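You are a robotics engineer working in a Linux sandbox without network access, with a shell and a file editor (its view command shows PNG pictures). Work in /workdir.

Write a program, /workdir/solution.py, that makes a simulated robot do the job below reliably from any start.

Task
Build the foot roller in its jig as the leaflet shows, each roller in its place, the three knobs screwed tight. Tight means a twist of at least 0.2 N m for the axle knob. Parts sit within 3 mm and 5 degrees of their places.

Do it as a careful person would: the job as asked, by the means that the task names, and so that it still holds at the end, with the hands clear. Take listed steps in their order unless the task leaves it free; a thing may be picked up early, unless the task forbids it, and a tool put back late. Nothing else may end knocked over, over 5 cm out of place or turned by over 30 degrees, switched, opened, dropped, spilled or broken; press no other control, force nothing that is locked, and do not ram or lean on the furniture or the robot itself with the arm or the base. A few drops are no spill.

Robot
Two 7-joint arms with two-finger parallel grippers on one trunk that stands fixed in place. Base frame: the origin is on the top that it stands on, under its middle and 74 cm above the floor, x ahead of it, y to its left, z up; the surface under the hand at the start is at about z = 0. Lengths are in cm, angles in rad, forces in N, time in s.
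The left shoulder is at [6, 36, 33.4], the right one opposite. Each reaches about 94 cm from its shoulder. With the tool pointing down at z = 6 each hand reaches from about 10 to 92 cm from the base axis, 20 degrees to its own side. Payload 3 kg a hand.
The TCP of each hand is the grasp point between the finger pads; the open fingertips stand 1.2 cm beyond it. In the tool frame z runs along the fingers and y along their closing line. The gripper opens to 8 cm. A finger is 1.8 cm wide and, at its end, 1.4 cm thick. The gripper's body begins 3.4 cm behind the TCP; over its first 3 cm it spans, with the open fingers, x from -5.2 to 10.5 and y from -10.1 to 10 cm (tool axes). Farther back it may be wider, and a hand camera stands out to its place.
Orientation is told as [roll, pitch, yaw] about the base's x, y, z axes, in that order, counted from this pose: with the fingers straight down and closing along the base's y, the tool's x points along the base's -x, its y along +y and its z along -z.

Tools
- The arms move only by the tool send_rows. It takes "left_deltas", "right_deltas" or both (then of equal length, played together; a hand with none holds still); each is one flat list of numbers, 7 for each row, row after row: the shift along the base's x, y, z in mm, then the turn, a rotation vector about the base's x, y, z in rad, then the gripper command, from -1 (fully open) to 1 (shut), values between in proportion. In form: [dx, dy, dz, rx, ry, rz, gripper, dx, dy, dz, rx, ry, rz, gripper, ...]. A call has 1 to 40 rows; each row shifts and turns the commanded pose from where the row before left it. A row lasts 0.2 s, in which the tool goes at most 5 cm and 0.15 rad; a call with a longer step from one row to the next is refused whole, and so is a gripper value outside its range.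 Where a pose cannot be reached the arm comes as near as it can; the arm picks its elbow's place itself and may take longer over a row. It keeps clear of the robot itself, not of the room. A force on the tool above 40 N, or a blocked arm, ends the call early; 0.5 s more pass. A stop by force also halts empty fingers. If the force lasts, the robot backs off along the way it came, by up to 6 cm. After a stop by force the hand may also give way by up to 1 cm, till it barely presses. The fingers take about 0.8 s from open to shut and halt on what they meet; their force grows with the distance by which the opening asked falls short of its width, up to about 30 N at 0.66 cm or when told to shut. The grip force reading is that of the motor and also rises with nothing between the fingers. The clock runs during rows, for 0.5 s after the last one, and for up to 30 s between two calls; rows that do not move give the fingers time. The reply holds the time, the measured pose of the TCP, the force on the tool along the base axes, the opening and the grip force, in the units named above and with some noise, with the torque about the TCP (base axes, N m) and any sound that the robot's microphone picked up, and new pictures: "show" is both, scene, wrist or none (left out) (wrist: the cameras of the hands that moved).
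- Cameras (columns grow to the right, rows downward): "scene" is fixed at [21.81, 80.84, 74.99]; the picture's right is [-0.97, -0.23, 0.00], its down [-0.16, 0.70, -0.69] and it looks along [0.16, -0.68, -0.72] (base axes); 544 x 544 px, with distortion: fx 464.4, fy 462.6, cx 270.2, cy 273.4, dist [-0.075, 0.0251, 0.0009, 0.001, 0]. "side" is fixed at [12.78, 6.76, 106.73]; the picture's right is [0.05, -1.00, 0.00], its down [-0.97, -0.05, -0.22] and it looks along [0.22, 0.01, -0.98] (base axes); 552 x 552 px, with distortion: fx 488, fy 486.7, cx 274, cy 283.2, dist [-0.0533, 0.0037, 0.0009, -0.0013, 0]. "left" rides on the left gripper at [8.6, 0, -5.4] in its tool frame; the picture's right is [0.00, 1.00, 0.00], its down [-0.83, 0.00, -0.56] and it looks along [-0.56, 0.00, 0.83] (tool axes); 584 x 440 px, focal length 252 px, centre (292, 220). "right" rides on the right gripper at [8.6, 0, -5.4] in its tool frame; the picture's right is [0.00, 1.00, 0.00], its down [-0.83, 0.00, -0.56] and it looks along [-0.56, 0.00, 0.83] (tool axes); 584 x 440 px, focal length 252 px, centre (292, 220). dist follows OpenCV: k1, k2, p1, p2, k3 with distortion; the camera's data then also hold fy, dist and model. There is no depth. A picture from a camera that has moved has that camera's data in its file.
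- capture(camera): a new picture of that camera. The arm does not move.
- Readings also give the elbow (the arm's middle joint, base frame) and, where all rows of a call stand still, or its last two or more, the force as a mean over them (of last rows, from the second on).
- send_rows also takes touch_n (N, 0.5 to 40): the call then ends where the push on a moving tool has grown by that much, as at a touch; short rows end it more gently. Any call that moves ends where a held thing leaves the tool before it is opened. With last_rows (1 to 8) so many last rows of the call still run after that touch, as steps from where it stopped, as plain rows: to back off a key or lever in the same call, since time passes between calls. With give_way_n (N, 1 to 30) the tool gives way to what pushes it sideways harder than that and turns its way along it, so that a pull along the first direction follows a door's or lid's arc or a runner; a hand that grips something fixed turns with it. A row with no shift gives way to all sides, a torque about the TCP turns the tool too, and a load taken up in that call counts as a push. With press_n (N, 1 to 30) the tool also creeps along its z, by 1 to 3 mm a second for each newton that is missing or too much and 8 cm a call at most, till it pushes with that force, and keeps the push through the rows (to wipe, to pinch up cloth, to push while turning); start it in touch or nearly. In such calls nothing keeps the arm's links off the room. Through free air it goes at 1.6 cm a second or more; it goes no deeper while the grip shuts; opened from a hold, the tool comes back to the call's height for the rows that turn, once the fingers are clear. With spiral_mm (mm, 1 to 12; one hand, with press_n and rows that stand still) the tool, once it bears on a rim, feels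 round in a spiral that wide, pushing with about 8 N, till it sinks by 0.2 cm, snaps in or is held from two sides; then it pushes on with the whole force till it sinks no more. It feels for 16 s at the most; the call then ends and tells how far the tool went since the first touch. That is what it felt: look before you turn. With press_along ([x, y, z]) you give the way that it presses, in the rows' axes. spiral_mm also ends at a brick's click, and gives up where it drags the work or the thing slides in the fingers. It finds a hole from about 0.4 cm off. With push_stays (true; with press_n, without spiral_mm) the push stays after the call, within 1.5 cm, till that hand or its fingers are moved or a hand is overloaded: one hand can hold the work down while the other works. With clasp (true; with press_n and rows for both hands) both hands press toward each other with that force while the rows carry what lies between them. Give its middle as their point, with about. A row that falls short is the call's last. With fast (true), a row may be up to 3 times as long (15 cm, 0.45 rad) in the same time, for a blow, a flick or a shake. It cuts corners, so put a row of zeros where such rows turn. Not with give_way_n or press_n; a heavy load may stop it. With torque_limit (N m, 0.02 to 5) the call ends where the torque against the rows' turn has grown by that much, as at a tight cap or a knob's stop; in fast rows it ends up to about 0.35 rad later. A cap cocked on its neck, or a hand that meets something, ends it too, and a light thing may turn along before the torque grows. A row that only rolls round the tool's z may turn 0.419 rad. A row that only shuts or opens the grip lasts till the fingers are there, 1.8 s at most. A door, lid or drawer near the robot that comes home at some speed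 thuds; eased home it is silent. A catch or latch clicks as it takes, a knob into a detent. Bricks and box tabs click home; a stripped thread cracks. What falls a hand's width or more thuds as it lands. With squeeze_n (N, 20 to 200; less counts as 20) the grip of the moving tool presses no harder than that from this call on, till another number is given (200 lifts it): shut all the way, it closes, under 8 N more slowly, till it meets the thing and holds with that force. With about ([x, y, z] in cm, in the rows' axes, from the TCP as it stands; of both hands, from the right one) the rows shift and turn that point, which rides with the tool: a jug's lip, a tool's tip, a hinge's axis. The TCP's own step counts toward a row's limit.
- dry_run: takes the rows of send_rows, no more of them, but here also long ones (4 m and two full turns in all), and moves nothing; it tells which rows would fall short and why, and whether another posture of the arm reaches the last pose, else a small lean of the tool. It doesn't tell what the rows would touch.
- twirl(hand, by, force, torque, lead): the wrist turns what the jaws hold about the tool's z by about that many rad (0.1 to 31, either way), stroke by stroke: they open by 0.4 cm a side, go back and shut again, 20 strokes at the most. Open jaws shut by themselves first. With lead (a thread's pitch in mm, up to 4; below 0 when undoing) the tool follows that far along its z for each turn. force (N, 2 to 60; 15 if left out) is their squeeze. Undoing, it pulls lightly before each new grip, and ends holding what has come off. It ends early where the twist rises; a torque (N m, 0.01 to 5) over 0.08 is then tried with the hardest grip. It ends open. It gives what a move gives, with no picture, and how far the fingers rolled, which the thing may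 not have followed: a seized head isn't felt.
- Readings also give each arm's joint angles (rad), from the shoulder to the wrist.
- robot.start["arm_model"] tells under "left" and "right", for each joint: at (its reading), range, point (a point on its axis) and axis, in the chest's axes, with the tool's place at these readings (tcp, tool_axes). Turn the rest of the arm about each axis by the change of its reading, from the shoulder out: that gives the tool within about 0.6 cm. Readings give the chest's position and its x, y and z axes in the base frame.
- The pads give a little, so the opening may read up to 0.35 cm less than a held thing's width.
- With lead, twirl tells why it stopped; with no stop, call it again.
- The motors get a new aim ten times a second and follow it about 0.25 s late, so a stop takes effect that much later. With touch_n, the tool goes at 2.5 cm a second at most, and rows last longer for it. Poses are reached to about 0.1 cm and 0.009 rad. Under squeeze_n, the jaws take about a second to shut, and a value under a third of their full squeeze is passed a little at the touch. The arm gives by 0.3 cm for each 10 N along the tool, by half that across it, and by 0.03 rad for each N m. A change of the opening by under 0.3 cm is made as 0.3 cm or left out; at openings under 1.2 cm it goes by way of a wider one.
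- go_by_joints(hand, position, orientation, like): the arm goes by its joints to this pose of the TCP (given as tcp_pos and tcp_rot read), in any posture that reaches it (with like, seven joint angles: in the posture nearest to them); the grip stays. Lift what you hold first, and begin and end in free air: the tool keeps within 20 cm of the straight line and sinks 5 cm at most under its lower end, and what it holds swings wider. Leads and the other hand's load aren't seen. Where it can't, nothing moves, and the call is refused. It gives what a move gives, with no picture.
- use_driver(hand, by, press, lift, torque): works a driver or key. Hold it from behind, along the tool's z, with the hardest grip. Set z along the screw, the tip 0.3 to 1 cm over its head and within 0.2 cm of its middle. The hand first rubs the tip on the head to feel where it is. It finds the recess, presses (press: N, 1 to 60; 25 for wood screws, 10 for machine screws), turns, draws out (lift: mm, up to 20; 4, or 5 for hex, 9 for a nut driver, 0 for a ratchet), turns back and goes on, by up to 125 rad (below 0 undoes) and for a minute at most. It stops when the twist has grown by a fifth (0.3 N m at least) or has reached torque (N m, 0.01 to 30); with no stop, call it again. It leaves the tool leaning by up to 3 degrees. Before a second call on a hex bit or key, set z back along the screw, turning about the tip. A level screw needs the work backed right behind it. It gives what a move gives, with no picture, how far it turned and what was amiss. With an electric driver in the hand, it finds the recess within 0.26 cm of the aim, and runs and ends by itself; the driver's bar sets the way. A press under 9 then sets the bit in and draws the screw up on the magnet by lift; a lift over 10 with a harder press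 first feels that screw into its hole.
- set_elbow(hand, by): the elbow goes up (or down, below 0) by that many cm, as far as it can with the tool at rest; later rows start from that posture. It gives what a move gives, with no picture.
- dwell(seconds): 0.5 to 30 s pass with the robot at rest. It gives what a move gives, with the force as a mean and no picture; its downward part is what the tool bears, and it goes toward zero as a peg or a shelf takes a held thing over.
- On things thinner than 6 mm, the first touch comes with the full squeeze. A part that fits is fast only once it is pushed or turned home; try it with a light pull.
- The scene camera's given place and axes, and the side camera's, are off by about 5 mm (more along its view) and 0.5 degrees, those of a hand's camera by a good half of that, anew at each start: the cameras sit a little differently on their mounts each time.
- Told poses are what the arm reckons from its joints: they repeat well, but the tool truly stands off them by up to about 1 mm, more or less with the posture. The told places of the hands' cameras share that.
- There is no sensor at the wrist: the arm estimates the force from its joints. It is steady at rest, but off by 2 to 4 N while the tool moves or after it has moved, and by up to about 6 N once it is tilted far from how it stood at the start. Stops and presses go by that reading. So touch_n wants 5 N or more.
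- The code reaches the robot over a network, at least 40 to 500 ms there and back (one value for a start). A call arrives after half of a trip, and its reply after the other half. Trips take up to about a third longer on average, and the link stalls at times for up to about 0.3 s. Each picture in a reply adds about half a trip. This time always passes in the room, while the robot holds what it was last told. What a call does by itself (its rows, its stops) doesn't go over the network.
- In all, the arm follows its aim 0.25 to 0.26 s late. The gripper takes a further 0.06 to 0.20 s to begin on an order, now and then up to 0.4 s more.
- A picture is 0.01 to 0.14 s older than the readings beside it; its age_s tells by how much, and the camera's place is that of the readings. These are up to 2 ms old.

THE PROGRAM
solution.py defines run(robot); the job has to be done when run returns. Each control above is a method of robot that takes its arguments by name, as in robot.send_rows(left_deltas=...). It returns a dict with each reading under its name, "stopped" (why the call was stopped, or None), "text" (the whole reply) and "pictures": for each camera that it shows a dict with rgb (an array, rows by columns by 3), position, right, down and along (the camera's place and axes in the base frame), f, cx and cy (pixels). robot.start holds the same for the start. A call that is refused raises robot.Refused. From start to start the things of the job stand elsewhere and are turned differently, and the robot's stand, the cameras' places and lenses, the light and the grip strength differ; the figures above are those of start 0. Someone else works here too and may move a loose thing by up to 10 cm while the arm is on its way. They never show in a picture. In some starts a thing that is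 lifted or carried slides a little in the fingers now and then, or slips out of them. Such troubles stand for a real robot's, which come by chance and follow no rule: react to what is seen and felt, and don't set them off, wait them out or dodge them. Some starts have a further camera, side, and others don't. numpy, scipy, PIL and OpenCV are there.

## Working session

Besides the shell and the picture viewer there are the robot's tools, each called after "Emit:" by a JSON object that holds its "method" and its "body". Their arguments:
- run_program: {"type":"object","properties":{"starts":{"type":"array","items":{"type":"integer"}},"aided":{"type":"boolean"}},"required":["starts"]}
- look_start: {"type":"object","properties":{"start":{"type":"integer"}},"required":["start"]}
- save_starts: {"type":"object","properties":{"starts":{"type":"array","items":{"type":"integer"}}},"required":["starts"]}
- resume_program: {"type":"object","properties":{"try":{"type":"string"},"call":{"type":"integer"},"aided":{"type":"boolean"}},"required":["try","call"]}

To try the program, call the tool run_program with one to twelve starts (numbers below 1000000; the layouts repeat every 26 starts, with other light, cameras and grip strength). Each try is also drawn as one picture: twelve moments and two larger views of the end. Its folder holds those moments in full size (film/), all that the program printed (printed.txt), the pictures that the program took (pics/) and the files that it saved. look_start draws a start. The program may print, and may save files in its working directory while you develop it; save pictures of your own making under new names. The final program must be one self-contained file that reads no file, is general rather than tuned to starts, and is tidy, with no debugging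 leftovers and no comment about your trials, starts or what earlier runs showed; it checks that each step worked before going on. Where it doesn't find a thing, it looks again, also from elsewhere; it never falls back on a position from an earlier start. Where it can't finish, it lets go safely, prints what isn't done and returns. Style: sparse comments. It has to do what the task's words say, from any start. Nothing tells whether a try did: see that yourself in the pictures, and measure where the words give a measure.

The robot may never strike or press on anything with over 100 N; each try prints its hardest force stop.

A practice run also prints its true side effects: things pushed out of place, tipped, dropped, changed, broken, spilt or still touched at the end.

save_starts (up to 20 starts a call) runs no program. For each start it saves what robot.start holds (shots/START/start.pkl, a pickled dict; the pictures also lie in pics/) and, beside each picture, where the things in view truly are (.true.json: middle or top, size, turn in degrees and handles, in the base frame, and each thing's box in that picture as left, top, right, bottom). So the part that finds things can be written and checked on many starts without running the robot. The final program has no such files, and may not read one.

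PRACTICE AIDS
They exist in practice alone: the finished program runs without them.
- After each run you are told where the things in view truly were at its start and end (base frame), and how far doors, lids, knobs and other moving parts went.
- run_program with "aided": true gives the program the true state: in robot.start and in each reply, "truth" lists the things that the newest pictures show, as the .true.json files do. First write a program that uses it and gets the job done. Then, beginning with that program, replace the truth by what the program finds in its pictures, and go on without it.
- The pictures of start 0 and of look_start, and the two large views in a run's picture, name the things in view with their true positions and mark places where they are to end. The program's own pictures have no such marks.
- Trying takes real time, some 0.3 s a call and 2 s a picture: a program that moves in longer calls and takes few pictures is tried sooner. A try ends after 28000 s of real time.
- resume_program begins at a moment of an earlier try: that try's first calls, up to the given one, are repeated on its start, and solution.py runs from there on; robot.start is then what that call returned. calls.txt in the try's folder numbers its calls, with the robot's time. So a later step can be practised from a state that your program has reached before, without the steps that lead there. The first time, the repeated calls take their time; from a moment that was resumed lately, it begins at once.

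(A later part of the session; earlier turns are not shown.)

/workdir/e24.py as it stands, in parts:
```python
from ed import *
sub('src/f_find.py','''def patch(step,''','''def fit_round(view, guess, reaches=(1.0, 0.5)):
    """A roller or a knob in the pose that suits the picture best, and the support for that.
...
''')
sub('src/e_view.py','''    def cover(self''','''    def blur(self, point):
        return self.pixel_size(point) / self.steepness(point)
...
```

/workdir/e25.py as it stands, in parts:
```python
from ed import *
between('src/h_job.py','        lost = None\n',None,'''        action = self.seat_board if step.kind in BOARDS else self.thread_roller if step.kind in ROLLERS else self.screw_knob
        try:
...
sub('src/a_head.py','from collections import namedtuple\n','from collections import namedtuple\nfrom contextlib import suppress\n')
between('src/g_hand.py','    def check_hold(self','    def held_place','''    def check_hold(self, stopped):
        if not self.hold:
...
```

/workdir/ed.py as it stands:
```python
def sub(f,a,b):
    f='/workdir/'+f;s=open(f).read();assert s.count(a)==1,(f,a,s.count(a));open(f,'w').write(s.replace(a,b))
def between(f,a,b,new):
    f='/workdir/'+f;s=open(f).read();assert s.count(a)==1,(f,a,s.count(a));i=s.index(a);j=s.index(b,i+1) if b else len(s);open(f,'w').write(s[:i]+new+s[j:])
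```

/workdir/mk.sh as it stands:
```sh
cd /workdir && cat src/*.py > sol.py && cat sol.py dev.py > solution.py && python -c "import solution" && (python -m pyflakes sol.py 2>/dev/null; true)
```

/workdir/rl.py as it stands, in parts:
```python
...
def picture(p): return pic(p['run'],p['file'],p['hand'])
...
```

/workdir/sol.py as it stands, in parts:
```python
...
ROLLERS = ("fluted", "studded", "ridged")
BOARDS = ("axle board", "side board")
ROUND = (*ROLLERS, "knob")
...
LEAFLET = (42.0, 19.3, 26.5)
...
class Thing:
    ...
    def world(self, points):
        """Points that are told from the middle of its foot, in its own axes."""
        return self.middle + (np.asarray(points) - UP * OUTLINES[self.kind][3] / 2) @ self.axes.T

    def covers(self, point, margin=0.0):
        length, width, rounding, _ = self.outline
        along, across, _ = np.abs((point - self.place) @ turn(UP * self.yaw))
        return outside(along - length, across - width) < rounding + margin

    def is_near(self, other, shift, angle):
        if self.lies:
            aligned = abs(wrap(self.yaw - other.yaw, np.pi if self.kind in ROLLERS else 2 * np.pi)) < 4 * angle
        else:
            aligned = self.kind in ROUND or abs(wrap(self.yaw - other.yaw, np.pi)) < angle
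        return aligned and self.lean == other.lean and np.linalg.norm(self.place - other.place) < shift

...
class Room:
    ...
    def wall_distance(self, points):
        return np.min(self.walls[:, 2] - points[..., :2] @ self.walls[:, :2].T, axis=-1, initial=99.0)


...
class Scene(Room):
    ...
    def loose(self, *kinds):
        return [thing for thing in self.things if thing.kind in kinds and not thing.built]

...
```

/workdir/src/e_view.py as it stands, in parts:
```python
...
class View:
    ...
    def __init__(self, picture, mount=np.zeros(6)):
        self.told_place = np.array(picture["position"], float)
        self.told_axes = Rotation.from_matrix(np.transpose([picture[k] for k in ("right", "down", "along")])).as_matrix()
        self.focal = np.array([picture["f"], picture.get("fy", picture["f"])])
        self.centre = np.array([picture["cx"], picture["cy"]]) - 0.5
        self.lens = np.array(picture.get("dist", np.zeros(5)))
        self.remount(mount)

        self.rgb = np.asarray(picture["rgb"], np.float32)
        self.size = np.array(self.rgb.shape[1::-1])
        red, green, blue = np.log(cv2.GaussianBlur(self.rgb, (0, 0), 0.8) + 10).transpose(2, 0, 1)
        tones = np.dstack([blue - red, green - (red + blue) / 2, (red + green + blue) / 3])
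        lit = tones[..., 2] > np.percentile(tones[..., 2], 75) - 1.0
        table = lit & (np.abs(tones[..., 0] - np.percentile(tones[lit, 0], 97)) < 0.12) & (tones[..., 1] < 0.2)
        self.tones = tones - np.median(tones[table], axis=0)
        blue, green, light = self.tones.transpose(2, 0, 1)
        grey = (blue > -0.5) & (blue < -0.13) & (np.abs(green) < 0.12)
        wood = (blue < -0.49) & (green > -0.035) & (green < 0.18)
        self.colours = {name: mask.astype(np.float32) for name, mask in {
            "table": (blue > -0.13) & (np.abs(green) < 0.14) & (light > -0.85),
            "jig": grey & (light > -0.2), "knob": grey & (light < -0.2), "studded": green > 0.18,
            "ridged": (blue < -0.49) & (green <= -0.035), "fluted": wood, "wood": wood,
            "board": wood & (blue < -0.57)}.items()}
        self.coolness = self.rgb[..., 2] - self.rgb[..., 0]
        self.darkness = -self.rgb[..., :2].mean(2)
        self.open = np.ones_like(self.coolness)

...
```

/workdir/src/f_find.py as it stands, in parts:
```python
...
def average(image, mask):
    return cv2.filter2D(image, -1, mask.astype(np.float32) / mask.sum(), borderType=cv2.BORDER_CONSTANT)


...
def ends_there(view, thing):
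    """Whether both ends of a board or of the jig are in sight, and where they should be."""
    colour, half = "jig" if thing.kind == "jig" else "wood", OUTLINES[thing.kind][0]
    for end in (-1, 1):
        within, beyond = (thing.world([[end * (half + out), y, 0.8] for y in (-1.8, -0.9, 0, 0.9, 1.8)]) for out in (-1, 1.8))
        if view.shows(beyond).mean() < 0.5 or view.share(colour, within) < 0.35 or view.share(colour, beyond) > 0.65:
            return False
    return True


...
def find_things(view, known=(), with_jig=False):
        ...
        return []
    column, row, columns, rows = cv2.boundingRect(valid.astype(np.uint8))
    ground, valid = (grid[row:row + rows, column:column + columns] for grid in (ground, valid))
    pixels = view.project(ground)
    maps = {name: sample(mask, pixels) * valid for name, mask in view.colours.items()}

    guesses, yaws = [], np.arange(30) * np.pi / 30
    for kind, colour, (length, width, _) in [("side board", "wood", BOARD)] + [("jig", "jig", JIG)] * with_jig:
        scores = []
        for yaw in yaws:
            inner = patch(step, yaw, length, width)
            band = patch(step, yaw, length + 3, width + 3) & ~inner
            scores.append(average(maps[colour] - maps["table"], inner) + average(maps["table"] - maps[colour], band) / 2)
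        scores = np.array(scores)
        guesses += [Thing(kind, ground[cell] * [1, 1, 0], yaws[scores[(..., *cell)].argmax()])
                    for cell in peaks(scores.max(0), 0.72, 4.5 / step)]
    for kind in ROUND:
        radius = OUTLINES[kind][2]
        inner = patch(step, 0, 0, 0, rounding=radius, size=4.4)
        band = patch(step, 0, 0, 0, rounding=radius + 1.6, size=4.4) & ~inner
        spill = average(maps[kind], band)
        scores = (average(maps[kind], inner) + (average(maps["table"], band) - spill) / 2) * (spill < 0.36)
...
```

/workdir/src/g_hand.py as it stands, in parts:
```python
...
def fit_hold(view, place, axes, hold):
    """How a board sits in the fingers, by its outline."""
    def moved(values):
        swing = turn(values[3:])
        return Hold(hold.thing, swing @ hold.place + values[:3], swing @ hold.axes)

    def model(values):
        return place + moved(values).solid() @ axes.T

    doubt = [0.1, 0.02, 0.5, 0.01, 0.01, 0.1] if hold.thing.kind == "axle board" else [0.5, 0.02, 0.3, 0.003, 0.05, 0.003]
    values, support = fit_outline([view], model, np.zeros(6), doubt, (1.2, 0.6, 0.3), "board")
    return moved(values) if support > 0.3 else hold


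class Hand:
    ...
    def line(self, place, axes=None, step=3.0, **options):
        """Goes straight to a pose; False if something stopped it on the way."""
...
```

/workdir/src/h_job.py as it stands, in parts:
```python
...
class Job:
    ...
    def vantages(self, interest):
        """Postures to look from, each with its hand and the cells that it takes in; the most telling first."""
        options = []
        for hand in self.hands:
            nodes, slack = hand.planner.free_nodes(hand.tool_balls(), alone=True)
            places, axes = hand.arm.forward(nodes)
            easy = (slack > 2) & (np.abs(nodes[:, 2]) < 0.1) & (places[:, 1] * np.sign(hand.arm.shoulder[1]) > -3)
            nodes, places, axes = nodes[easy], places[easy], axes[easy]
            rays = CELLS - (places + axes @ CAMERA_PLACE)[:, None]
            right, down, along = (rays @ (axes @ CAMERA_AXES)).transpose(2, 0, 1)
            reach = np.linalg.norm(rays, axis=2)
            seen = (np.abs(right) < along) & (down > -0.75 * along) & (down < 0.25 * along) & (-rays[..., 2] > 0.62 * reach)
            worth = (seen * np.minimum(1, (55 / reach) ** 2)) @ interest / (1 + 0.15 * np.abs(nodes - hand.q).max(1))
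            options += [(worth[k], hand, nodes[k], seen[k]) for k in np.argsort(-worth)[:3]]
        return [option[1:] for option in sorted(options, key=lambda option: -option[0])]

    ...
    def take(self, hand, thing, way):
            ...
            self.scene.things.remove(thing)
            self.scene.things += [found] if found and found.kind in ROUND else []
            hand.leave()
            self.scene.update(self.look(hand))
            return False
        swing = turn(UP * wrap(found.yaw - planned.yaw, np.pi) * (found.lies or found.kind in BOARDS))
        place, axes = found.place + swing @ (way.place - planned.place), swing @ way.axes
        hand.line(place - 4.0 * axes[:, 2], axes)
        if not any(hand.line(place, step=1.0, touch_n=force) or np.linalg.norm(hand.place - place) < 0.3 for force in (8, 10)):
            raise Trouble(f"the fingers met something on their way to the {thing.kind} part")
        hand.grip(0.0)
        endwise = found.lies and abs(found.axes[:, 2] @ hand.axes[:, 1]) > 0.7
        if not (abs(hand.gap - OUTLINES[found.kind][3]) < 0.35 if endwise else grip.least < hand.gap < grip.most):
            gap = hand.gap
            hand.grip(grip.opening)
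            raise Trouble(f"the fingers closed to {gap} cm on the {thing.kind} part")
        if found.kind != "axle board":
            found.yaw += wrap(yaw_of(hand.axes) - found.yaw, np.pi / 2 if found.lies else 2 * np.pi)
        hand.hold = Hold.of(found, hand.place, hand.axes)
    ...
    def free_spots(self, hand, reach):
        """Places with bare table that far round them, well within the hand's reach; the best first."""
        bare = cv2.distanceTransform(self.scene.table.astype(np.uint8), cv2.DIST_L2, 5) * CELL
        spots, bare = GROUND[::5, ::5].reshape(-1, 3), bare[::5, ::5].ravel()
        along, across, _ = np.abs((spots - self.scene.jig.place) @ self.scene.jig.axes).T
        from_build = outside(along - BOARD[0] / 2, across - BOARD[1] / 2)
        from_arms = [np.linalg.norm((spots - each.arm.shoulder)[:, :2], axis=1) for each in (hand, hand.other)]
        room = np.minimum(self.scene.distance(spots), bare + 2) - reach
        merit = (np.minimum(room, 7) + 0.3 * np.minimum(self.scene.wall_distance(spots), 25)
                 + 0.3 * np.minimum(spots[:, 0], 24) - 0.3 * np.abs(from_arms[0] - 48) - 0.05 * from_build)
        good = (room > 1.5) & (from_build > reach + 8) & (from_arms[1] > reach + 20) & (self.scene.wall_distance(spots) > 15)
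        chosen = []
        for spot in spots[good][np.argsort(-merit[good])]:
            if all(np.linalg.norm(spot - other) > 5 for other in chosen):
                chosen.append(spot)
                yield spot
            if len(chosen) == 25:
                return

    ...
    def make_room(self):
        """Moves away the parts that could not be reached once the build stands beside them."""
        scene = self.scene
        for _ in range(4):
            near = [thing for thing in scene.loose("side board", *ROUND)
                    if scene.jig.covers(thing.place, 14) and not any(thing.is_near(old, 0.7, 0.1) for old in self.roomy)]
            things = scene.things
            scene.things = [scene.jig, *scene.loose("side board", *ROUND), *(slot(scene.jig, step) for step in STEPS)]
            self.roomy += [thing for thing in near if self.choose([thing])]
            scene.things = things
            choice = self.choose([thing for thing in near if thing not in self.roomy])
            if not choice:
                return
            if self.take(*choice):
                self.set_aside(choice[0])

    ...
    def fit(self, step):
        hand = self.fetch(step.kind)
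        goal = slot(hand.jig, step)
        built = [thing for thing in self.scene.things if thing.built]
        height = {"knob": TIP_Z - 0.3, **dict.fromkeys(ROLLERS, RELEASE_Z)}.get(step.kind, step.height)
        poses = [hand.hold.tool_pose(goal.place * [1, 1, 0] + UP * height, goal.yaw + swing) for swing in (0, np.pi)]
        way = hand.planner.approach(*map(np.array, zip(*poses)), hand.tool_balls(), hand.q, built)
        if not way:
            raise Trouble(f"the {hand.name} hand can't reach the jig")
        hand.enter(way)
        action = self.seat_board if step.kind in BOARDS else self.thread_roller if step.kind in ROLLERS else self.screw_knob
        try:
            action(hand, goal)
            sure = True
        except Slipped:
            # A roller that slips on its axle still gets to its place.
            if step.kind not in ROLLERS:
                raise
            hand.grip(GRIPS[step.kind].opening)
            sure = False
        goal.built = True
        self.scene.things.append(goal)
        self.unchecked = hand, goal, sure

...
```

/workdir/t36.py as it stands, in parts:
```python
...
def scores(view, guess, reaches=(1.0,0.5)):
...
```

```bash
cd /workdir && python3 - <<'E'
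from ed import *
sub('src/e_view.py','''        self.told_axes = Rotation.from_matrix(np.transpose([picture[k] for k in ("right", "down", "along")])).as_matrix()
''','''        axes = np.transpose([picture[key] for key in ("right", "down", "along")])
        self.told_axes = Rotation.from_matrix(axes).as_matrix()
''')
sub('src/f_find.py','''        within, beyond = (thing.world([[end * (half + out), y, 0.8] for y in (-1.8, -0.9, 0, 0.9, 1.8)]) for out in (-1, 1.8))
''','''        within, beyond = (thing.world([[end * (half + out), y, 0.8] for y in np.linspace(-1.8, 1.8, 5)])
                          for out in (-1, 1.8))
''')
sub('src/f_find.py','''        scores = []
        for yaw in yaws:
''','''        scores, votes = [], maps[colour] - maps["table"]
        for yaw in yaws:
''')
sub('src/f_find.py','''            scores.append(average(maps[colour] - maps["table"], inner) + average(maps["table"] - maps[colour], band) / 2)
''','''            scores.append(average(votes, inner) - average(votes, band) / 2)
''')
sub('src/g_hand.py','''    doubt = [0.1, 0.02, 0.5, 0.01, 0.01, 0.1] if hold.thing.kind == "axle board" else [0.5, 0.02, 0.3, 0.003, 0.05, 0.003]
''','''    doubt = {"axle board": [0.1, 0.02, 0.5, 0.01, 0.01, 0.1],
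             "side board": [0.5, 0.02, 0.3, 0.003, 0.05, 0.003]}[hold.thing.kind]
''')
sub('src/h_job.py','''            seen = (np.abs(right) < along) & (down > -0.75 * along) & (down < 0.25 * along) & (-rays[..., 2] > 0.62 * reach)
''','''            seen = (np.abs(right) < along) & (np.abs(down + along / 4) < along / 2) & (-rays[..., 2] > 0.62 * reach)
''')
sub('src/h_job.py','''        if not any(hand.line(place, step=1.0, touch_n=force) or np.linalg.norm(hand.place - place) < 0.3 for force in (8, 10)):
''','''        if not any(hand.line(place, step=1.0, touch_n=force) or np.linalg.norm(hand.place - place) < 0.3
                   for force in (8, 10)):
''')
sub('src/h_job.py','''        merit = (np.minimum(room, 7) + 0.3 * np.minimum(self.scene.wall_distance(spots), 25)
''','''        from_walls = self.scene.wall_distance(spots)
        merit = (np.minimum(room, 7) + 0.3 * np.minimum(from_walls, 25)
''')
sub('src/h_job.py',"(self.scene.wall_distance(spots) > 15)","(from_walls > 15)")
sub('src/h_job.py','''            near = [thing for thing in scene.loose("side board", *ROUND)
                    if scene.jig.covers(thing.place, 14) and not any(thing.is_near(old, 0.7, 0.1) for old in self.roomy)]
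''','''            near = [thing for thing in scene.loose("side board", *ROUND) if scene.jig.covers(thing.place, 14)
                    and not any(thing.is_near(old, 0.7, 0.1) for old in self.roomy)]
''')
sub('src/h_job.py','''        action = self.seat_board if step.kind in BOARDS else self.thread_roller if step.kind in ROLLERS else self.screw_knob
''','''        action = {"knob": self.screw_knob, **dict.fromkeys(BOARDS, self.seat_board)}.get(step.kind, self.thread_roller)
''')
E
sh mk.sh; awk 'length>120{print FILENAME":"FNR": "$0}' src/*.py; cp -r src src_023b
cat > sm.sh <<'E'
# summary of a run batch: sh sm.sh 022
for d in /workdir/runs/$1_start*; do s=${d##*start}; echo "== $s: $(grep -c 'take -> False' $d/out.txt) false, $(grep -c REFUSED $d/out.txt) refused, $(grep -c 'send_rows' $d/out.txt) touches, $(grep -c 'is built' $d/out.txt) built, $(grep '^END' $d/out.txt | sed 's/cpu \([0-9]*\)[.0-9]*/cpu \1/')"; grep "Trying again\|Stopped\|Traceback\|Error\|LEAFLET\|DRY" $d/out.txt | sed 's/Trying again: //; s/ part slipped out of the fingers/ SLIP/' | cut -c1-140 | uniq -c | tr -s ' ' | tr '\n' ';'; echo; done | grep -v '^$'
E
```

```text
(no output)
```

Emit:
{"method": "run_program", "body": {"starts": [24,25,41,50,53,57,60,63,66,69,72,75], "aided": true}}

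```text
start 24: the program ran to its end; ended at 1064 s after 394 calls; force stops 0; side effects: none; picture: runs/026_start24/film.png
truly, at the start (base frame, cm): axle board middle [22.1, 35.8, 7.5], turned 62.0 degrees; side board middle [47.1, 24.7, 0.8], turned 98.0 degrees; fluted roller middle [12.8, -4.7, 1.8], turned 102.0 degrees; studded roller middle [45.9, 7.0, 1.8], turned 84.0 degrees; fluted roller middle [16.6, -14.1, 1.8], turned 3.0 degrees; studded roller middle [24.4, 20.9, 1.8], turned 114.0 degrees; ridged roller middle [31.5, -17.2, 1.8], turned 134.0 degrees; studded roller middle [38.5, -10.9, 1.8], turned 84.0 degrees; fluted roller middle [38.6, -29.3, 1.8], turned -111.0 degrees; studded roller middle [46.3, -2.5, 1.8], turned -100.0 degrees; fluted roller middle [39.9, -20.0, 1.8], turned -84.0 degrees; axle knob middle [23.8, 12.9, 0.9], turned -29.0 degrees; axle knob middle [17.1, 8.9, 0.9], turned 139.0 degrees; axle knob middle [26.2, -2.5, 0.9], turned -87.0 degrees; foot roller leaflet middle [66.0, 6.4, 13.3], turned -91.0 degrees
truly, at the end (base frame, cm): axle board middle [37.5, 10.9, 8.3], turned 90.0 degrees; side board middle [37.5, 10.9, 14.1], turned -90.0 degrees; fluted roller middle [37.5, 16.7, 11.4], turned -1.0 degrees; studded roller middle [37.4, 11.0, 11.4], turned -17.0 degrees; fluted roller middle [37.4, 5.2, 11.4], turned -13.0 degrees; studded roller middle [37.5, 10.9, 4.2], turned 10.0 degrees; ridged roller middle [37.5, 10.9, 7.8], turned 14.0 degrees; studded roller middle [37.4, 5.2, 7.8], turned 23.0 degrees; fluted roller middle [37.5, 16.7, 4.2], turned 160.0 degrees; studded roller middle [37.5, 16.7, 7.8], turned 173.0 degrees; fluted roller middle [37.5, 5.1, 4.2], turned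 -159.0 degrees; axle knob middle [37.5, 10.9, 15.8], turned -70.0 degrees; axle knob middle [37.5, 16.7, 15.8], turned 18.0 degrees; axle knob middle [37.5, 5.1, 15.8], turned -162.0 degrees

start 25: the program ran to its end; ended at 1171 s after 392 calls; force stops 0; side effects: none; picture: runs/026_start25/film.png
truly, at the start (base frame, cm): axle board middle [26.9, 36.5, 7.5], turned -162.0 degrees; side board middle [46.0, 34.5, 0.8], turned 97.0 degrees; fluted roller middle [33.3, -8.3, 1.8], turned 42.0 degrees; studded roller middle [10.9, 4.8, 1.8], turned 114.0 degrees; fluted roller middle [25.4, -28.6, 1.8], turned -178.0 degrees; studded roller middle [55.7, -22.3, 1.8], turned -63.0 degrees; ridged roller middle [21.0, -16.4, 1.8], turned 35.0 degrees; studded roller middle [34.0, -32.5, 1.8], turned 15.0 degrees; fluted roller middle [20.5, -7.0, 1.8], turned -2.0 degrees; studded roller middle [46.6, -4.1, 1.8], turned -149.0 degrees; fluted roller middle [42.7, -16.3, 1.8], turned -99.0 degrees; axle knob middle [24.5, 20.9, 0.9], turned 16.0 degrees; axle knob middle [39.7, -9.7, 0.9], turned 91.0 degrees; axle knob middle [27.5, 6.8, 0.9], turned -42.0 degrees; foot roller leaflet middle [64.8, 14.0, 13.3], turned -90.0 degrees
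truly, at the end (base frame, cm): axle board middle [37.5, 11.0, 8.3], turned -90.0 degrees; side board middle [37.5, 11.1, 14.1], turned -91.0 degrees; fluted roller middle [37.5, 16.8, 4.2], turned -78.0 degrees; studded roller middle [37.5, 11.0, 11.4], turned -155.0 degrees; fluted roller middle [37.5, 16.8, 11.4], turned -105.0 degrees; studded roller middle [37.5, 10.9, 4.2], turned -93.0 degrees; ridged roller middle [37.5, 11.0, 7.8], turned 20.0 degrees; studded roller middle [37.5, 16.9, 7.8], turned 0.0 degrees; fluted roller middle [37.4, 5.2, 11.4], turned -106.0 degrees; studded roller middle [37.4, 5.2, 7.8], turned 168.0 degrees; fluted roller middle [37.4, 5.2, 4.2], turned 170.0 degrees; axle knob middle [37.5, 11.0, 15.8], turned -21.0 degrees; axle knob middle [37.5, 5.2, 15.8], turned -43.0 degrees; axle knob middle [37.5, 16.8, 15.8], turned -139.0 degrees; foot roller leaflet middle [64.8, 14.0, 13.3], turned -90.0 degrees

start 41: the program ran to its end; ended at 1082 s after 378 calls; force stops 1, the hardest at 57 N; side effects: none; picture: runs/026_start41/film.png
truly, at the start (base frame, cm): axle board middle [17.7, 27.0, 7.5], turned 88.0 degrees; side board middle [41.2, 31.6, 0.8], turned 14.0 degrees; fluted roller middle [48.4, -2.6, 1.8], turned -128.0 degrees; studded roller middle [25.2, -26.7, 1.8], turned -73.0 degrees; fluted roller middle [44.2, -19.6, 1.8], turned 4.0 degrees; studded roller middle [27.7, -17.3, 1.8], turned -11.0 degrees; ridged roller middle [15.9, -17.9, 1.8], turned -31.0 degrees; studded roller middle [31.2, -40.2, 1.8], turned 121.0 degrees; fluted roller middle [53.1, -18.9, 1.8], turned 3.0 degrees; studded roller middle [48.0, -12.5, 1.8], turned -102.0 degrees; fluted roller middle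 [16.2, -6.3, 1.8], turned -138.0 degrees; axle knob middle [49.6, 12.3, 0.9], turned -171.0 degrees; axle knob middle [35.8, -9.6, 0.9], turned 13.0 degrees; axle knob middle [26.3, 16.7, 0.9], turned 74.0 degrees; foot roller leaflet middle [65.0, 14.2, 13.3], turned -89.0 degrees
truly, at the end (base frame, cm): axle board middle [37.5, 6.0, 8.3], turned 90.0 degrees; side board middle [37.5, 6.0, 14.1], turned -90.0 degrees; fluted roller middle [37.5, 0.1, 4.2], turned 172.0 degrees; studded roller middle [37.5, 11.7, 7.8], turned -28.0 degrees; fluted roller middle [37.5, 0.2, 11.4], turned -26.0 degrees; studded roller middle [37.5, 0.2, 7.8], turned -146.0 degrees; ridged roller middle [37.6, 6.0, 7.8], turned 1.0 degrees; studded roller middle [37.5, 5.9, 11.4], turned 44.0 degrees; fluted roller middle [37.5, 11.7, 4.2], turned -43.0 degrees; studded roller middle [37.6, 5.9, 4.2], turned -133.0 degrees; fluted roller middle [37.6, 11.8, 11.4], turned -179.0 degrees; axle knob middle [37.5, 11.8, 15.8], turned 138.0 degrees; axle knob middle [37.5, 6.0, 15.8], turned 8.0 degrees; axle knob middle [37.5, 0.2, 15.8], turned 144.0 degrees

start 50: the program ran to its end; ended at 984 s after 374 calls; force stops 0; side effects: none; picture: runs/026_start50/film.png
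truly, at the start (base frame, cm): axle board middle [22.1, 35.8, 7.5], turned 62.0 degrees; side board middle [47.1, 24.7, 0.8], turned 98.0 degrees; fluted roller middle [12.8, -4.7, 1.8], turned 102.0 degrees; studded roller middle [45.9, 7.0, 1.8], turned 84.0 degrees; fluted roller middle [16.6, -14.1, 1.8], turned 3.0 degrees; studded roller middle [24.4, 20.9, 1.8], turned 114.0 degrees; ridged roller middle [31.5, -17.2, 1.8], turned 134.0 degrees; studded roller middle [38.5, -10.9, 1.8], turned 84.0 degrees; fluted roller middle [38.6, -29.3, 1.8], turned -111.0 degrees; studded roller middle [46.3, -2.5, 1.8], turned -100.0 degrees; fluted roller middle [39.9, -20.0, 1.8], turned -84.0 degrees; axle knob middle [23.8, 12.9, 0.9], turned -29.0 degrees; axle knob middle [17.1, 8.9, 0.9], turned 139.0 degrees; axle knob middle [26.2, -2.5, 0.9], turned -87.0 degrees; foot roller leaflet middle [66.0, 6.4, 13.3], turned -91.0 degrees
truly, at the end (base frame, cm): axle board middle [37.5, 11.0, 8.3], turned 90.0 degrees; side board middle [37.5, 10.9, 14.1], turned 90.0 degrees; fluted roller middle [37.5, 16.7, 11.4], turned 27.0 degrees; studded roller middle [37.5, 10.9, 11.4], turned 174.0 degrees; fluted roller middle [37.4, 5.1, 11.4], turned -14.0 degrees; studded roller middle [37.4, 5.1, 7.8], turned 8.0 degrees; ridged roller middle [37.5, 11.0, 7.8], turned 74.0 degrees; studded roller middle [37.6, 16.7, 7.8], turned 23.0 degrees; fluted roller middle [37.4, 5.2, 4.2], turned -157.0 degrees; studded roller middle [37.5, 11.0, 4.2], turned -162.0 degrees; fluted roller middle [37.5, 16.7, 4.2], turned -159.0 degrees; axle knob middle [37.5, 5.2, 15.8], turned -162.0 degrees; axle knob middle [37.5, 16.8, 15.8], turned 28.0 degrees; axle knob middle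 [37.5, 11.0, 15.8], turned 67.0 degrees

start 53: the program ran to its end; ended at 1248 s after 575 calls; force stops 0; side effects: none; picture: runs/026_start53/film.png
truly, at the start (base frame, cm): axle board middle [17.9, 15.1, 7.5], turned -59.0 degrees; side board middle [49.8, 25.0, 0.8], turned 105.0 degrees; fluted roller middle [46.3, -13.5, 1.8], turned -7.0 degrees; studded roller middle [23.8, -36.7, 1.8], turned 169.0 degrees; fluted roller middle [29.2, -48.9, 1.8], turned -49.0 degrees; studded roller middle [56.3, -41.2, 1.8], turned -49.0 degrees; ridged roller middle [25.6, -10.1, 1.8], turned -12.0 degrees; studded roller middle [31.9, -22.9, 1.8], turned 45.0 degrees; fluted roller middle [13.5, -20.3, 1.8], turned 72.0 degrees; studded roller middle [47.1, 2.8, 1.8], turned 177.0 degrees; fluted roller middle [48.6, -47.1, 1.8], turned -143.0 degrees; axle knob middle [13.4, -4.0, 0.9], turned -179.0 degrees; axle knob middle [21.3, -1.1, 0.9], turned 137.0 degrees; axle knob middle [39.0, 11.3, 0.9], turned -114.0 degrees; foot roller leaflet middle [64.9, -9.1, 13.3], turned -95.0 degrees
truly, at the end (base frame, cm): axle board middle [37.5, -4.0, 8.3], turned -90.0 degrees; side board middle [37.6, -4.0, 14.1], turned 90.0 degrees; fluted roller middle [37.5, -9.8, 4.2], turned -68.0 degrees; studded roller middle [37.4, -4.0, 11.4], turned -100.0 degrees; fluted roller middle [37.4, 1.7, 11.4], turned 43.0 degrees; studded roller middle [37.5, -9.8, 7.8], turned -59.0 degrees; ridged roller middle [37.4, -4.1, 7.8], turned 60.0 degrees; studded roller middle [37.4, 1.7, 7.8], turned -44.0 degrees; fluted roller middle [37.5, -9.8, 11.4], turned 103.0 degrees; studded roller middle [37.5, -4.0, 4.2], turned -63.0 degrees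; fluted roller middle [37.5, 1.7, 4.2], turned -113.0 degrees; axle knob middle [37.5, 1.8, 16.4], turned -177.0 degrees; axle knob middle [37.5, -9.8, 15.8], turned -156.0 degrees; axle knob middle [37.5, -4.0, 15.8], turned -120.0 degrees

start 57: the program ran to its end; ended at 1211 s after 469 calls; force stops 0; side effects: none; picture: runs/026_start57/film.png
truly, at the start (base frame, cm): axle board middle [14.3, 17.6, 7.5], turned 128.0 degrees; side board middle [36.3, 34.6, 0.8], turned 88.0 degrees; fluted roller middle [18.9, -0.8, 1.8], turned 44.0 degrees; studded roller middle [27.1, 16.0, 1.8], turned 150.0 degrees; fluted roller middle [48.9, -3.5, 1.8], turned -69.0 degrees; studded roller middle [27.0, 7.7, 1.8], turned 165.0 degrees; ridged roller middle [50.1, -22.1, 1.8], turned -162.0 degrees; studded roller middle [9.2, -9.7, 1.8], turned 174.0 degrees; fluted roller middle [36.4, -28.3, 1.8], turned 176.0 degrees; studded roller middle [9.0, -19.4, 1.8], turned -40.0 degrees; fluted roller middle [48.4, -12.2, 1.8], turned -78.0 degrees; axle knob middle [50.0, 12.5, 0.9], turned 62.0 degrees; axle knob middle [29.8, -5.2, 0.9], turned 163.0 degrees; axle knob middle [21.4, -8.9, 0.9], turned 155.0 degrees; foot roller leaflet middle [63.8, 4.4, 13.3], turned -89.0 degrees
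truly, at the end (base frame, cm): axle board middle [37.5, 6.0, 8.3], turned 90.0 degrees; side board middle [37.5, 6.1, 14.1], turned -90.0 degrees; fluted roller middle [37.4, 0.2, 11.4], turned -46.0 degrees; studded roller middle [37.6, 6.1, 4.2], turned 28.0 degrees; fluted roller middle [37.6, 11.8, 11.4], turned -174.0 degrees; studded roller middle [37.4, 0.3, 7.8], turned 74.0 degrees; ridged roller middle [37.5, 6.1, 7.8], turned 105.0 degrees; studded roller middle [37.5, 6.1, 11.4], turned -143.0 degrees; fluted roller middle [37.5, 0.3, 4.2], turned 101.0 degrees; studded roller middle [37.6, 11.9, 7.8], turned -30.0 degrees; fluted roller middle [37.6, 11.8, 4.2], turned -153.0 degrees; axle knob middle [37.5, 6.0, 15.8], turned 75.0 degrees; axle knob middle [37.5, 11.8, 15.8], turned 40.0 degrees; axle knob middle [37.5, 0.2, 15.8], turned 12.0 degrees

start 60: the program ran to its end; ended at 239 s after 97 calls; force stops 0; side effects: none; picture: runs/026_start60/film.png
truly, at the start (base frame, cm): axle board middle [4.3, -14.8, 7.5], turned -102.0 degrees; side board middle [29.1, 8.9, 0.8], turned 141.0 degrees; fluted roller middle [57.6, -32.0, 1.8], turned 50.0 degrees; studded roller middle [18.3, -9.2, 1.8], turned -64.0 degrees; fluted roller middle [52.0, -43.8, 1.8], turned 141.0 degrees; studded roller middle [46.1, -25.6, 1.8], turned 121.0 degrees; ridged roller middle [64.8, -38.0, 1.8], turned -126.0 degrees; studded roller middle [54.4, -20.8, 1.8], turned 74.0 degrees; fluted roller middle [44.1, -54.7, 1.8], turned -65.0 degrees; studded roller middle [47.7, -8.7, 1.8], turned -168.0 degrees; fluted roller middle [29.0, -42.8, 1.8], turned -142.0 degrees; axle knob middle [13.8, 8.7, 0.9], turned -11.0 degrees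; axle knob middle [24.2, -17.3, 0.9], turned -27.0 degrees; axle knob middle [35.5, -26.8, 0.9], turned 90.0 degrees; foot roller leaflet middle [59.3, 3.9, 13.3], turned -45.0 degrees
truly, at the end (base frame, cm): axle board middle [33.1, 30.7, 7.5], turned -120.0 degrees; side board middle [29.1, 8.9, 0.8], turned 141.0 degrees; fluted roller middle [57.6, -32.0, 1.8], turned 50.0 degrees; studded roller middle [18.3, -9.2, 1.8], turned -64.0 degrees; fluted roller middle [52.0, -43.8, 1.8], turned 141.0 degrees; studded roller middle [46.1, -25.6, 1.8], turned 121.0 degrees; ridged roller middle [64.8, -38.0, 1.8], turned -126.0 degrees; studded roller middle [54.4, -20.8, 1.8], turned 74.0 degrees; fluted roller middle [44.1, -54.7, 1.8], turned -65.0 degrees; studded roller middle [47.7, -8.7, 1.8], turned -168.0 degrees; fluted roller middle [29.0, -42.8, 1.8], turned -142.0 degrees; axle knob middle [13.8, 8.7, 0.9], turned -11.0 degrees; axle knob middle [24.2, -17.3, 0.9], turned -27.0 degrees; axle knob middle [35.5, -26.8, 0.9], turned 90.0 degrees; foot roller leaflet middle [59.3, 3.9, 13.3], turned -45.0 degrees

start 63: the program ran to its end; ended at 1049 s after 406 calls; force stops 0; side effects: none; picture: runs/026_start63/film.png
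truly, at the start (base frame, cm): axle board middle [26.5, 28.8, 7.5], turned -111.0 degrees; side board middle [35.6, 47.6, 0.8], turned 10.0 degrees; fluted roller middle [43.9, -6.2, 1.8], turned -169.0 degrees; studded roller middle [17.1, 16.2, 1.8], turned 88.0 degrees; fluted roller middle [24.1, -25.8, 1.8], turned -167.0 degrees; studded roller middle [51.7, 6.5, 1.8], turned 119.0 degrees; ridged roller middle [18.5, -12.8, 1.8], turned -3.0 degrees; studded roller middle [38.3, -30.2, 1.8], turned 99.0 degrees; fluted roller middle [59.6, -25.2, 1.8], turned -145.0 degrees; studded roller middle [40.9, 27.8, 1.8], turned 148.0 degrees; fluted roller middle [39.3, -18.0, 1.8], turned 176.0 degrees; axle knob middle [29.2, 4.9, 0.9], turned 106.0 degrees; axle knob middle [39.8, 39.8, 0.9], turned -141.0 degrees; axle knob middle [19.4, 10.4, 0.9], turned -112.0 degrees; foot roller leaflet middle [67.1, 11.8, 13.3], turned -89.0 degrees
truly, at the end (base frame, cm): axle board middle [37.5, 10.9, 8.3], turned -90.0 degrees; side board middle [37.6, 11.0, 14.1], turned -90.0 degrees; fluted roller middle [37.5, 5.1, 4.2], turned 132.0 degrees; studded roller middle [37.6, 16.7, 7.8], turned 27.0 degrees; fluted roller middle [37.6, 16.7, 11.4], turned -109.0 degrees; studded roller middle [37.5, 10.9, 4.2], turned -1.0 degrees; ridged roller middle [37.5, 10.9, 7.8], turned -77.0 degrees; studded roller middle [37.5, 10.9, 11.4], turned 84.0 degrees; fluted roller middle [37.5, 16.7, 4.2], turned 168.0 degrees; studded roller middle [37.5, 5.1, 7.8], turned 28.0 degrees; fluted roller middle [37.5, 5.1, 11.4], turned 160.0 degrees; axle knob middle [37.5, 16.7, 15.8], turned 149.0 degrees; axle knob middle [37.5, 5.1, 15.8], turned 105.0 degrees; axle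 knob middle [37.5, 10.9, 15.8], turned -179.0 degrees

start 66: the program ran to its end; ended at 1225 s after 458 calls; force stops 0; side effects: none; picture: runs/026_start66/film.png
truly, at the start (base frame, cm): axle board middle [28.2, 36.0, 7.5], turned -88.0 degrees; side board middle [48.1, 33.1, 0.8], turned 27.0 degrees; fluted roller middle [38.8, -35.4, 1.8], turned 101.0 degrees; studded roller middle [37.2, -26.2, 1.8], turned -52.0 degrees; fluted roller middle [22.7, -38.3, 1.8], turned -4.0 degrees; studded roller middle [23.2, 10.4, 1.8], turned -5.0 degrees; ridged roller middle [29.0, -19.1, 1.8], turned 141.0 degrees; studded roller middle [29.2, -5.7, 1.8], turned 1.0 degrees; fluted roller middle [20.4, -18.5, 1.8], turned -98.0 degrees; studded roller middle [19.3, -27.3, 1.8], turned 16.0 degrees; fluted roller middle [28.6, -30.3, 1.8], turned -66.0 degrees; axle knob middle [21.5, 22.8, 0.9], turned -154.0 degrees; axle knob middle [14.0, 10.5, 0.9], turned -98.0 degrees; axle knob middle [18.3, -4.0, 0.9], turned 103.0 degrees; foot roller leaflet middle [55.0, 0.6, 13.3], turned -88.0 degrees
truly, at the end (base frame, cm): axle board middle [37.5, 5.9, 8.3], turned -90.0 degrees; side board middle [37.5, 6.0, 14.1], turned -90.0 degrees; fluted roller middle [37.6, 0.1, 11.4], turned 62.0 degrees; studded roller middle [37.5, 11.7, 7.8], turned -137.0 degrees; fluted roller middle [37.5, 11.8, 11.4], turned 43.0 degrees; studded roller middle [37.6, 0.1, 7.8], turned -142.0 degrees; ridged roller middle [37.6, 6.0, 7.8], turned 50.0 degrees; studded roller middle [37.5, 6.0, 4.2], turned 106.0 degrees; fluted roller middle [37.6, 0.2, 4.2], turned -68.0 degrees; studded roller middle [37.6, 5.9, 11.4], turned 0.0 degrees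; fluted roller middle [37.5, 11.7, 4.2], turned -110.0 degrees; axle knob middle [37.6, 0.1, 15.8], turned 153.0 degrees; axle knob middle [37.5, 11.7, 15.8], turned 118.0 degrees; axle knob middle [37.5, 5.9, 15.8], turned 16.0 degrees; foot roller leaflet middle [55.0, 0.6, 13.3], turned -88.0 degrees

start 69: the program ran to its end; ended at 1306 s after 477 calls; force stops 0; side effects: none; picture: runs/026_start69/film.png
truly, at the start (base frame, cm): axle board middle [27.1, 51.2, 7.5], turned -126.0 degrees; side board middle [42.8, 39.7, 0.8], turned 94.0 degrees; fluted roller middle [42.0, -17.5, 1.8], turned 90.0 degrees; studded roller middle [22.5, 35.2, 1.8], turned -87.0 degrees; fluted roller middle [39.9, -4.0, 1.8], turned -137.0 degrees; studded roller middle [37.6, -27.8, 1.8], turned 122.0 degrees; ridged roller middle [15.9, -19.3, 1.8], turned -172.0 degrees; studded roller middle [32.2, 0.0, 1.8], turned -100.0 degrees; fluted roller middle [11.4, 4.9, 1.8], turned 98.0 degrees; studded roller middle [25.4, 4.6, 1.8], turned -98.0 degrees; fluted roller middle [22.8, -8.4, 1.8], turned 159.0 degrees; axle knob middle [44.8, 23.7, 0.9], turned 171.0 degrees; axle knob middle [27.3, 15.4, 0.9], turned -16.0 degrees; axle knob middle [27.8, -29.0, 0.9], turned -137.0 degrees; foot roller leaflet middle [66.5, 12.1, 13.3], turned -88.0 degrees
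truly, at the end (base frame, cm): axle board middle [37.5, 16.0, 8.3], turned -90.0 degrees; side board middle [37.5, 16.0, 14.1], turned -90.0 degrees; fluted roller middle [37.5, 10.3, 4.2], turned -179.0 degrees; studded roller middle [37.5, 16.1, 11.4], turned -177.0 degrees; fluted roller middle [37.5, 21.8, 4.2], turned 118.0 degrees; studded roller middle [37.5, 21.8, 7.8], turned 165.0 degrees; ridged roller middle [37.5, 16.0, 7.8], turned 130.0 degrees; studded roller middle [37.5, 10.2, 7.8], turned 140.0 degrees; fluted roller middle [37.5, 21.8, 11.4], turned 67.0 degrees; studded roller middle [37.5, 16.0, 4.2], turned 172.0 degrees; fluted roller middle [37.5, 10.2, 11.4], turned 69.0 degrees; axle knob middle [37.6, 10.2, 15.8], turned 44.0 degrees; axle knob middle [37.5, 16.0, 15.8], turned 64.0 degrees; axle knob middle [37.5, 21.8, 15.8], turned -119.0 degrees

start 72: the program ran to its end; ended at 1085 s after 441 calls; force stops 0; side effects: none; picture: runs/026_start72/film.png
truly, at the start (base frame, cm): axle board middle [27.3, 41.9, 7.5], turned -71.0 degrees; side board middle [46.8, 43.9, 0.8], turned -54.0 degrees; fluted roller middle [32.1, -3.4, 1.8], turned -85.0 degrees; studded roller middle [21.7, -15.6, 1.8], turned 155.0 degrees; fluted roller middle [30.4, -12.0, 1.8], turned -4.0 degrees; studded roller middle [12.6, -18.9, 1.8], turned 101.0 degrees; ridged roller middle [22.0, -6.7, 1.8], turned 99.0 degrees; studded roller middle [40.5, -25.3, 1.8], turned 140.0 degrees; fluted roller middle [25.3, 10.1, 1.8], turned 93.0 degrees; studded roller middle [40.4, -15.5, 1.8], turned 133.0 degrees; fluted roller middle [42.4, -5.2, 1.8], turned -173.0 degrees; axle knob middle [17.4, 14.4, 0.9], turned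 -60.0 degrees; axle knob middle [22.5, 15.7, 0.9], turned -169.0 degrees; axle knob middle [44.1, 23.2, 0.9], turned 16.0 degrees; foot roller leaflet middle [58.4, 6.0, 13.3], turned -90.0 degrees
truly, at the end (base frame, cm): axle board middle [37.5, 15.9, 8.3], turned -90.0 degrees; side board middle [37.5, 15.9, 14.1], turned -91.0 degrees; fluted roller middle [37.6, 21.7, 4.2], turned 34.0 degrees; studded roller middle [37.5, 15.9, 4.2], turned 36.0 degrees; fluted roller middle [37.5, 10.1, 11.4], turned -95.0 degrees; studded roller middle [37.6, 15.9, 11.4], turned 118.0 degrees; ridged roller middle [37.5, 15.9, 7.8], turned -7.0 degrees; studded roller middle [37.6, 21.7, 7.8], turned 179.0 degrees; fluted roller middle [37.4, 10.1, 4.2], turned 33.0 degrees; studded roller middle [37.5, 10.1, 7.8], turned 87.0 degrees; fluted roller middle [37.6, 21.7, 11.4], turned -96.0 degrees; axle knob middle [37.6, 21.7, 15.8], turned 108.0 degrees; axle knob middle [37.5, 10.1, 15.8], turned 53.0 degrees; axle knob middle [37.5, 15.9, 15.8], turned 108.0 degrees; foot roller leaflet middle [58.4, 6.0, 13.3], turned -90.0 degrees

start 75: the program ran to its end; ended at 1513 s after 628 calls; force stops 0; side effects: none; picture: runs/026_start75/film.png
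truly, at the start (base frame, cm): axle board middle [27.7, 3.6, 7.5], turned 88.0 degrees; side board middle [36.7, 4.2, 0.8], turned -94.0 degrees; fluted roller middle [24.2, -40.2, 1.8], turned -91.0 degrees; studded roller middle [11.6, -64.9, 1.8], turned -5.0 degrees; fluted roller middle [34.9, -51.2, 1.8], turned 86.0 degrees; studded roller middle [24.7, -19.8, 1.8], turned -149.0 degrees; ridged roller middle [30.7, -40.5, 1.8], turned -6.0 degrees; studded roller middle [26.5, -69.1, 1.8], turned 6.0 degrees; fluted roller middle [19.6, -47.6, 1.8], turned 58.0 degrees; studded roller middle [22.6, -31.4, 1.8], turned 66.0 degrees; fluted roller middle [38.1, -43.9, 1.8], turned 38.0 degrees; axle knob middle [51.9, -6.5, 0.9], turned 2.0 degrees; axle knob middle [47.6, -25.4, 0.9], turned 75.0 degrees; axle knob middle [16.8, -54.6, 0.9], turned 8.0 degrees; foot roller leaflet middle [63.2, -31.6, 13.3], turned -98.0 degrees
truly, at the end (base frame, cm): axle board middle [37.5, -24.0, 8.3], turned 90.0 degrees; side board middle [37.5, -24.0, 14.1], turned -89.0 degrees; fluted roller middle [37.5, -18.2, 11.4], turned 107.0 degrees; studded roller middle [37.5, -24.1, 11.4], turned -79.0 degrees; fluted roller middle [37.4, -18.2, 4.2], turned -94.0 degrees; studded roller middle [37.6, -29.8, 7.8], turned 152.0 degrees; ridged roller middle [37.5, -24.0, 7.8], turned -112.0 degrees; studded roller middle [37.6, -24.0, 4.2], turned 51.0 degrees; fluted roller middle [37.6, -29.8, 11.4], turned -24.0 degrees; studded roller middle [37.5, -18.2, 7.8], turned 142.0 degrees; fluted roller middle [37.6, -29.8, 4.2], turned 8.0 degrees; axle knob middle [37.6, -29.8, 15.8], turned -88.0 degrees; axle knob middle [37.5, -24.0, 15.8], turned 32.0 degrees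; axle knob middle [37.5, -18.2, 15.8], turned -29.0 degrees
```

```bash
cd /workdir; ls runs | tail -1; sh sm.sh 026
```

```text
026_start75
== 24: 2 false, 0 refused, 22 touches, 1 built, END 394 1063.8 cpu 33 low shares []
== 25: 0 false, 0 refused, 23 touches, 1 built, END 392 1171.1 cpu 36 low shares []
== 41: 2 false, 0 refused, 18 touches, 1 built, END 378 1081.5 cpu 50 low shares []
== 50: 1 false, 0 refused, 18 touches, 1 built, END 374 984.4 cpu 32 low shares []
== 53: 1 false, 0 refused, 18 touches, 0 built, END 575 1247.5 cpu 116 low shares []
 1 the knob SLIP.; 4 no knob part is in reach.; 1 Stopped: no knob part is in reach. Not fitted: knob;
== 57: 1 false, 0 refused, 22 touches, 1 built, END 469 1210.6 cpu 45 low shares []
 3 the studded SLIP.;
== 60: 1 false, 0 refused, 3 touches, 0 built, END 97 239.3 cpu 140 low shares []
 4 the right arm finds no clear way.; 4 the left arm finds no clear way.; 1 Stopped: the left arm finds no clear way. Not fitted: axle board, fluted, studded, fluted, studded, ridged, studded, fluted, studded, fluted;
== 63: 0 false, 0 refused, 32 touches, 1 built, END 406 1048.6 cpu 30 low shares []
== 66: 4 false, 0 refused, 22 touches, 1 built, END 458 1224.6 cpu 50 low shares []
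 1 the studded SLIP.;
== 69: 2 false, 0 refused, 27 touches, 1 built, END 477 1305.3 cpu 46 low shares []
== 72: 1 false, 0 refused, 22 touches, 1 built, END 441 1085.0 cpu 49 low shares []
 1 the side board SLIP.;
== 75: 1 false, 0 refused, 77 touches, 1 built, END 628 1513.2 cpu 48 low shares []
 1 the axle board SLIP.; 1 the fluted SLIP.; 1 the knob does not go onto its stud.;
```

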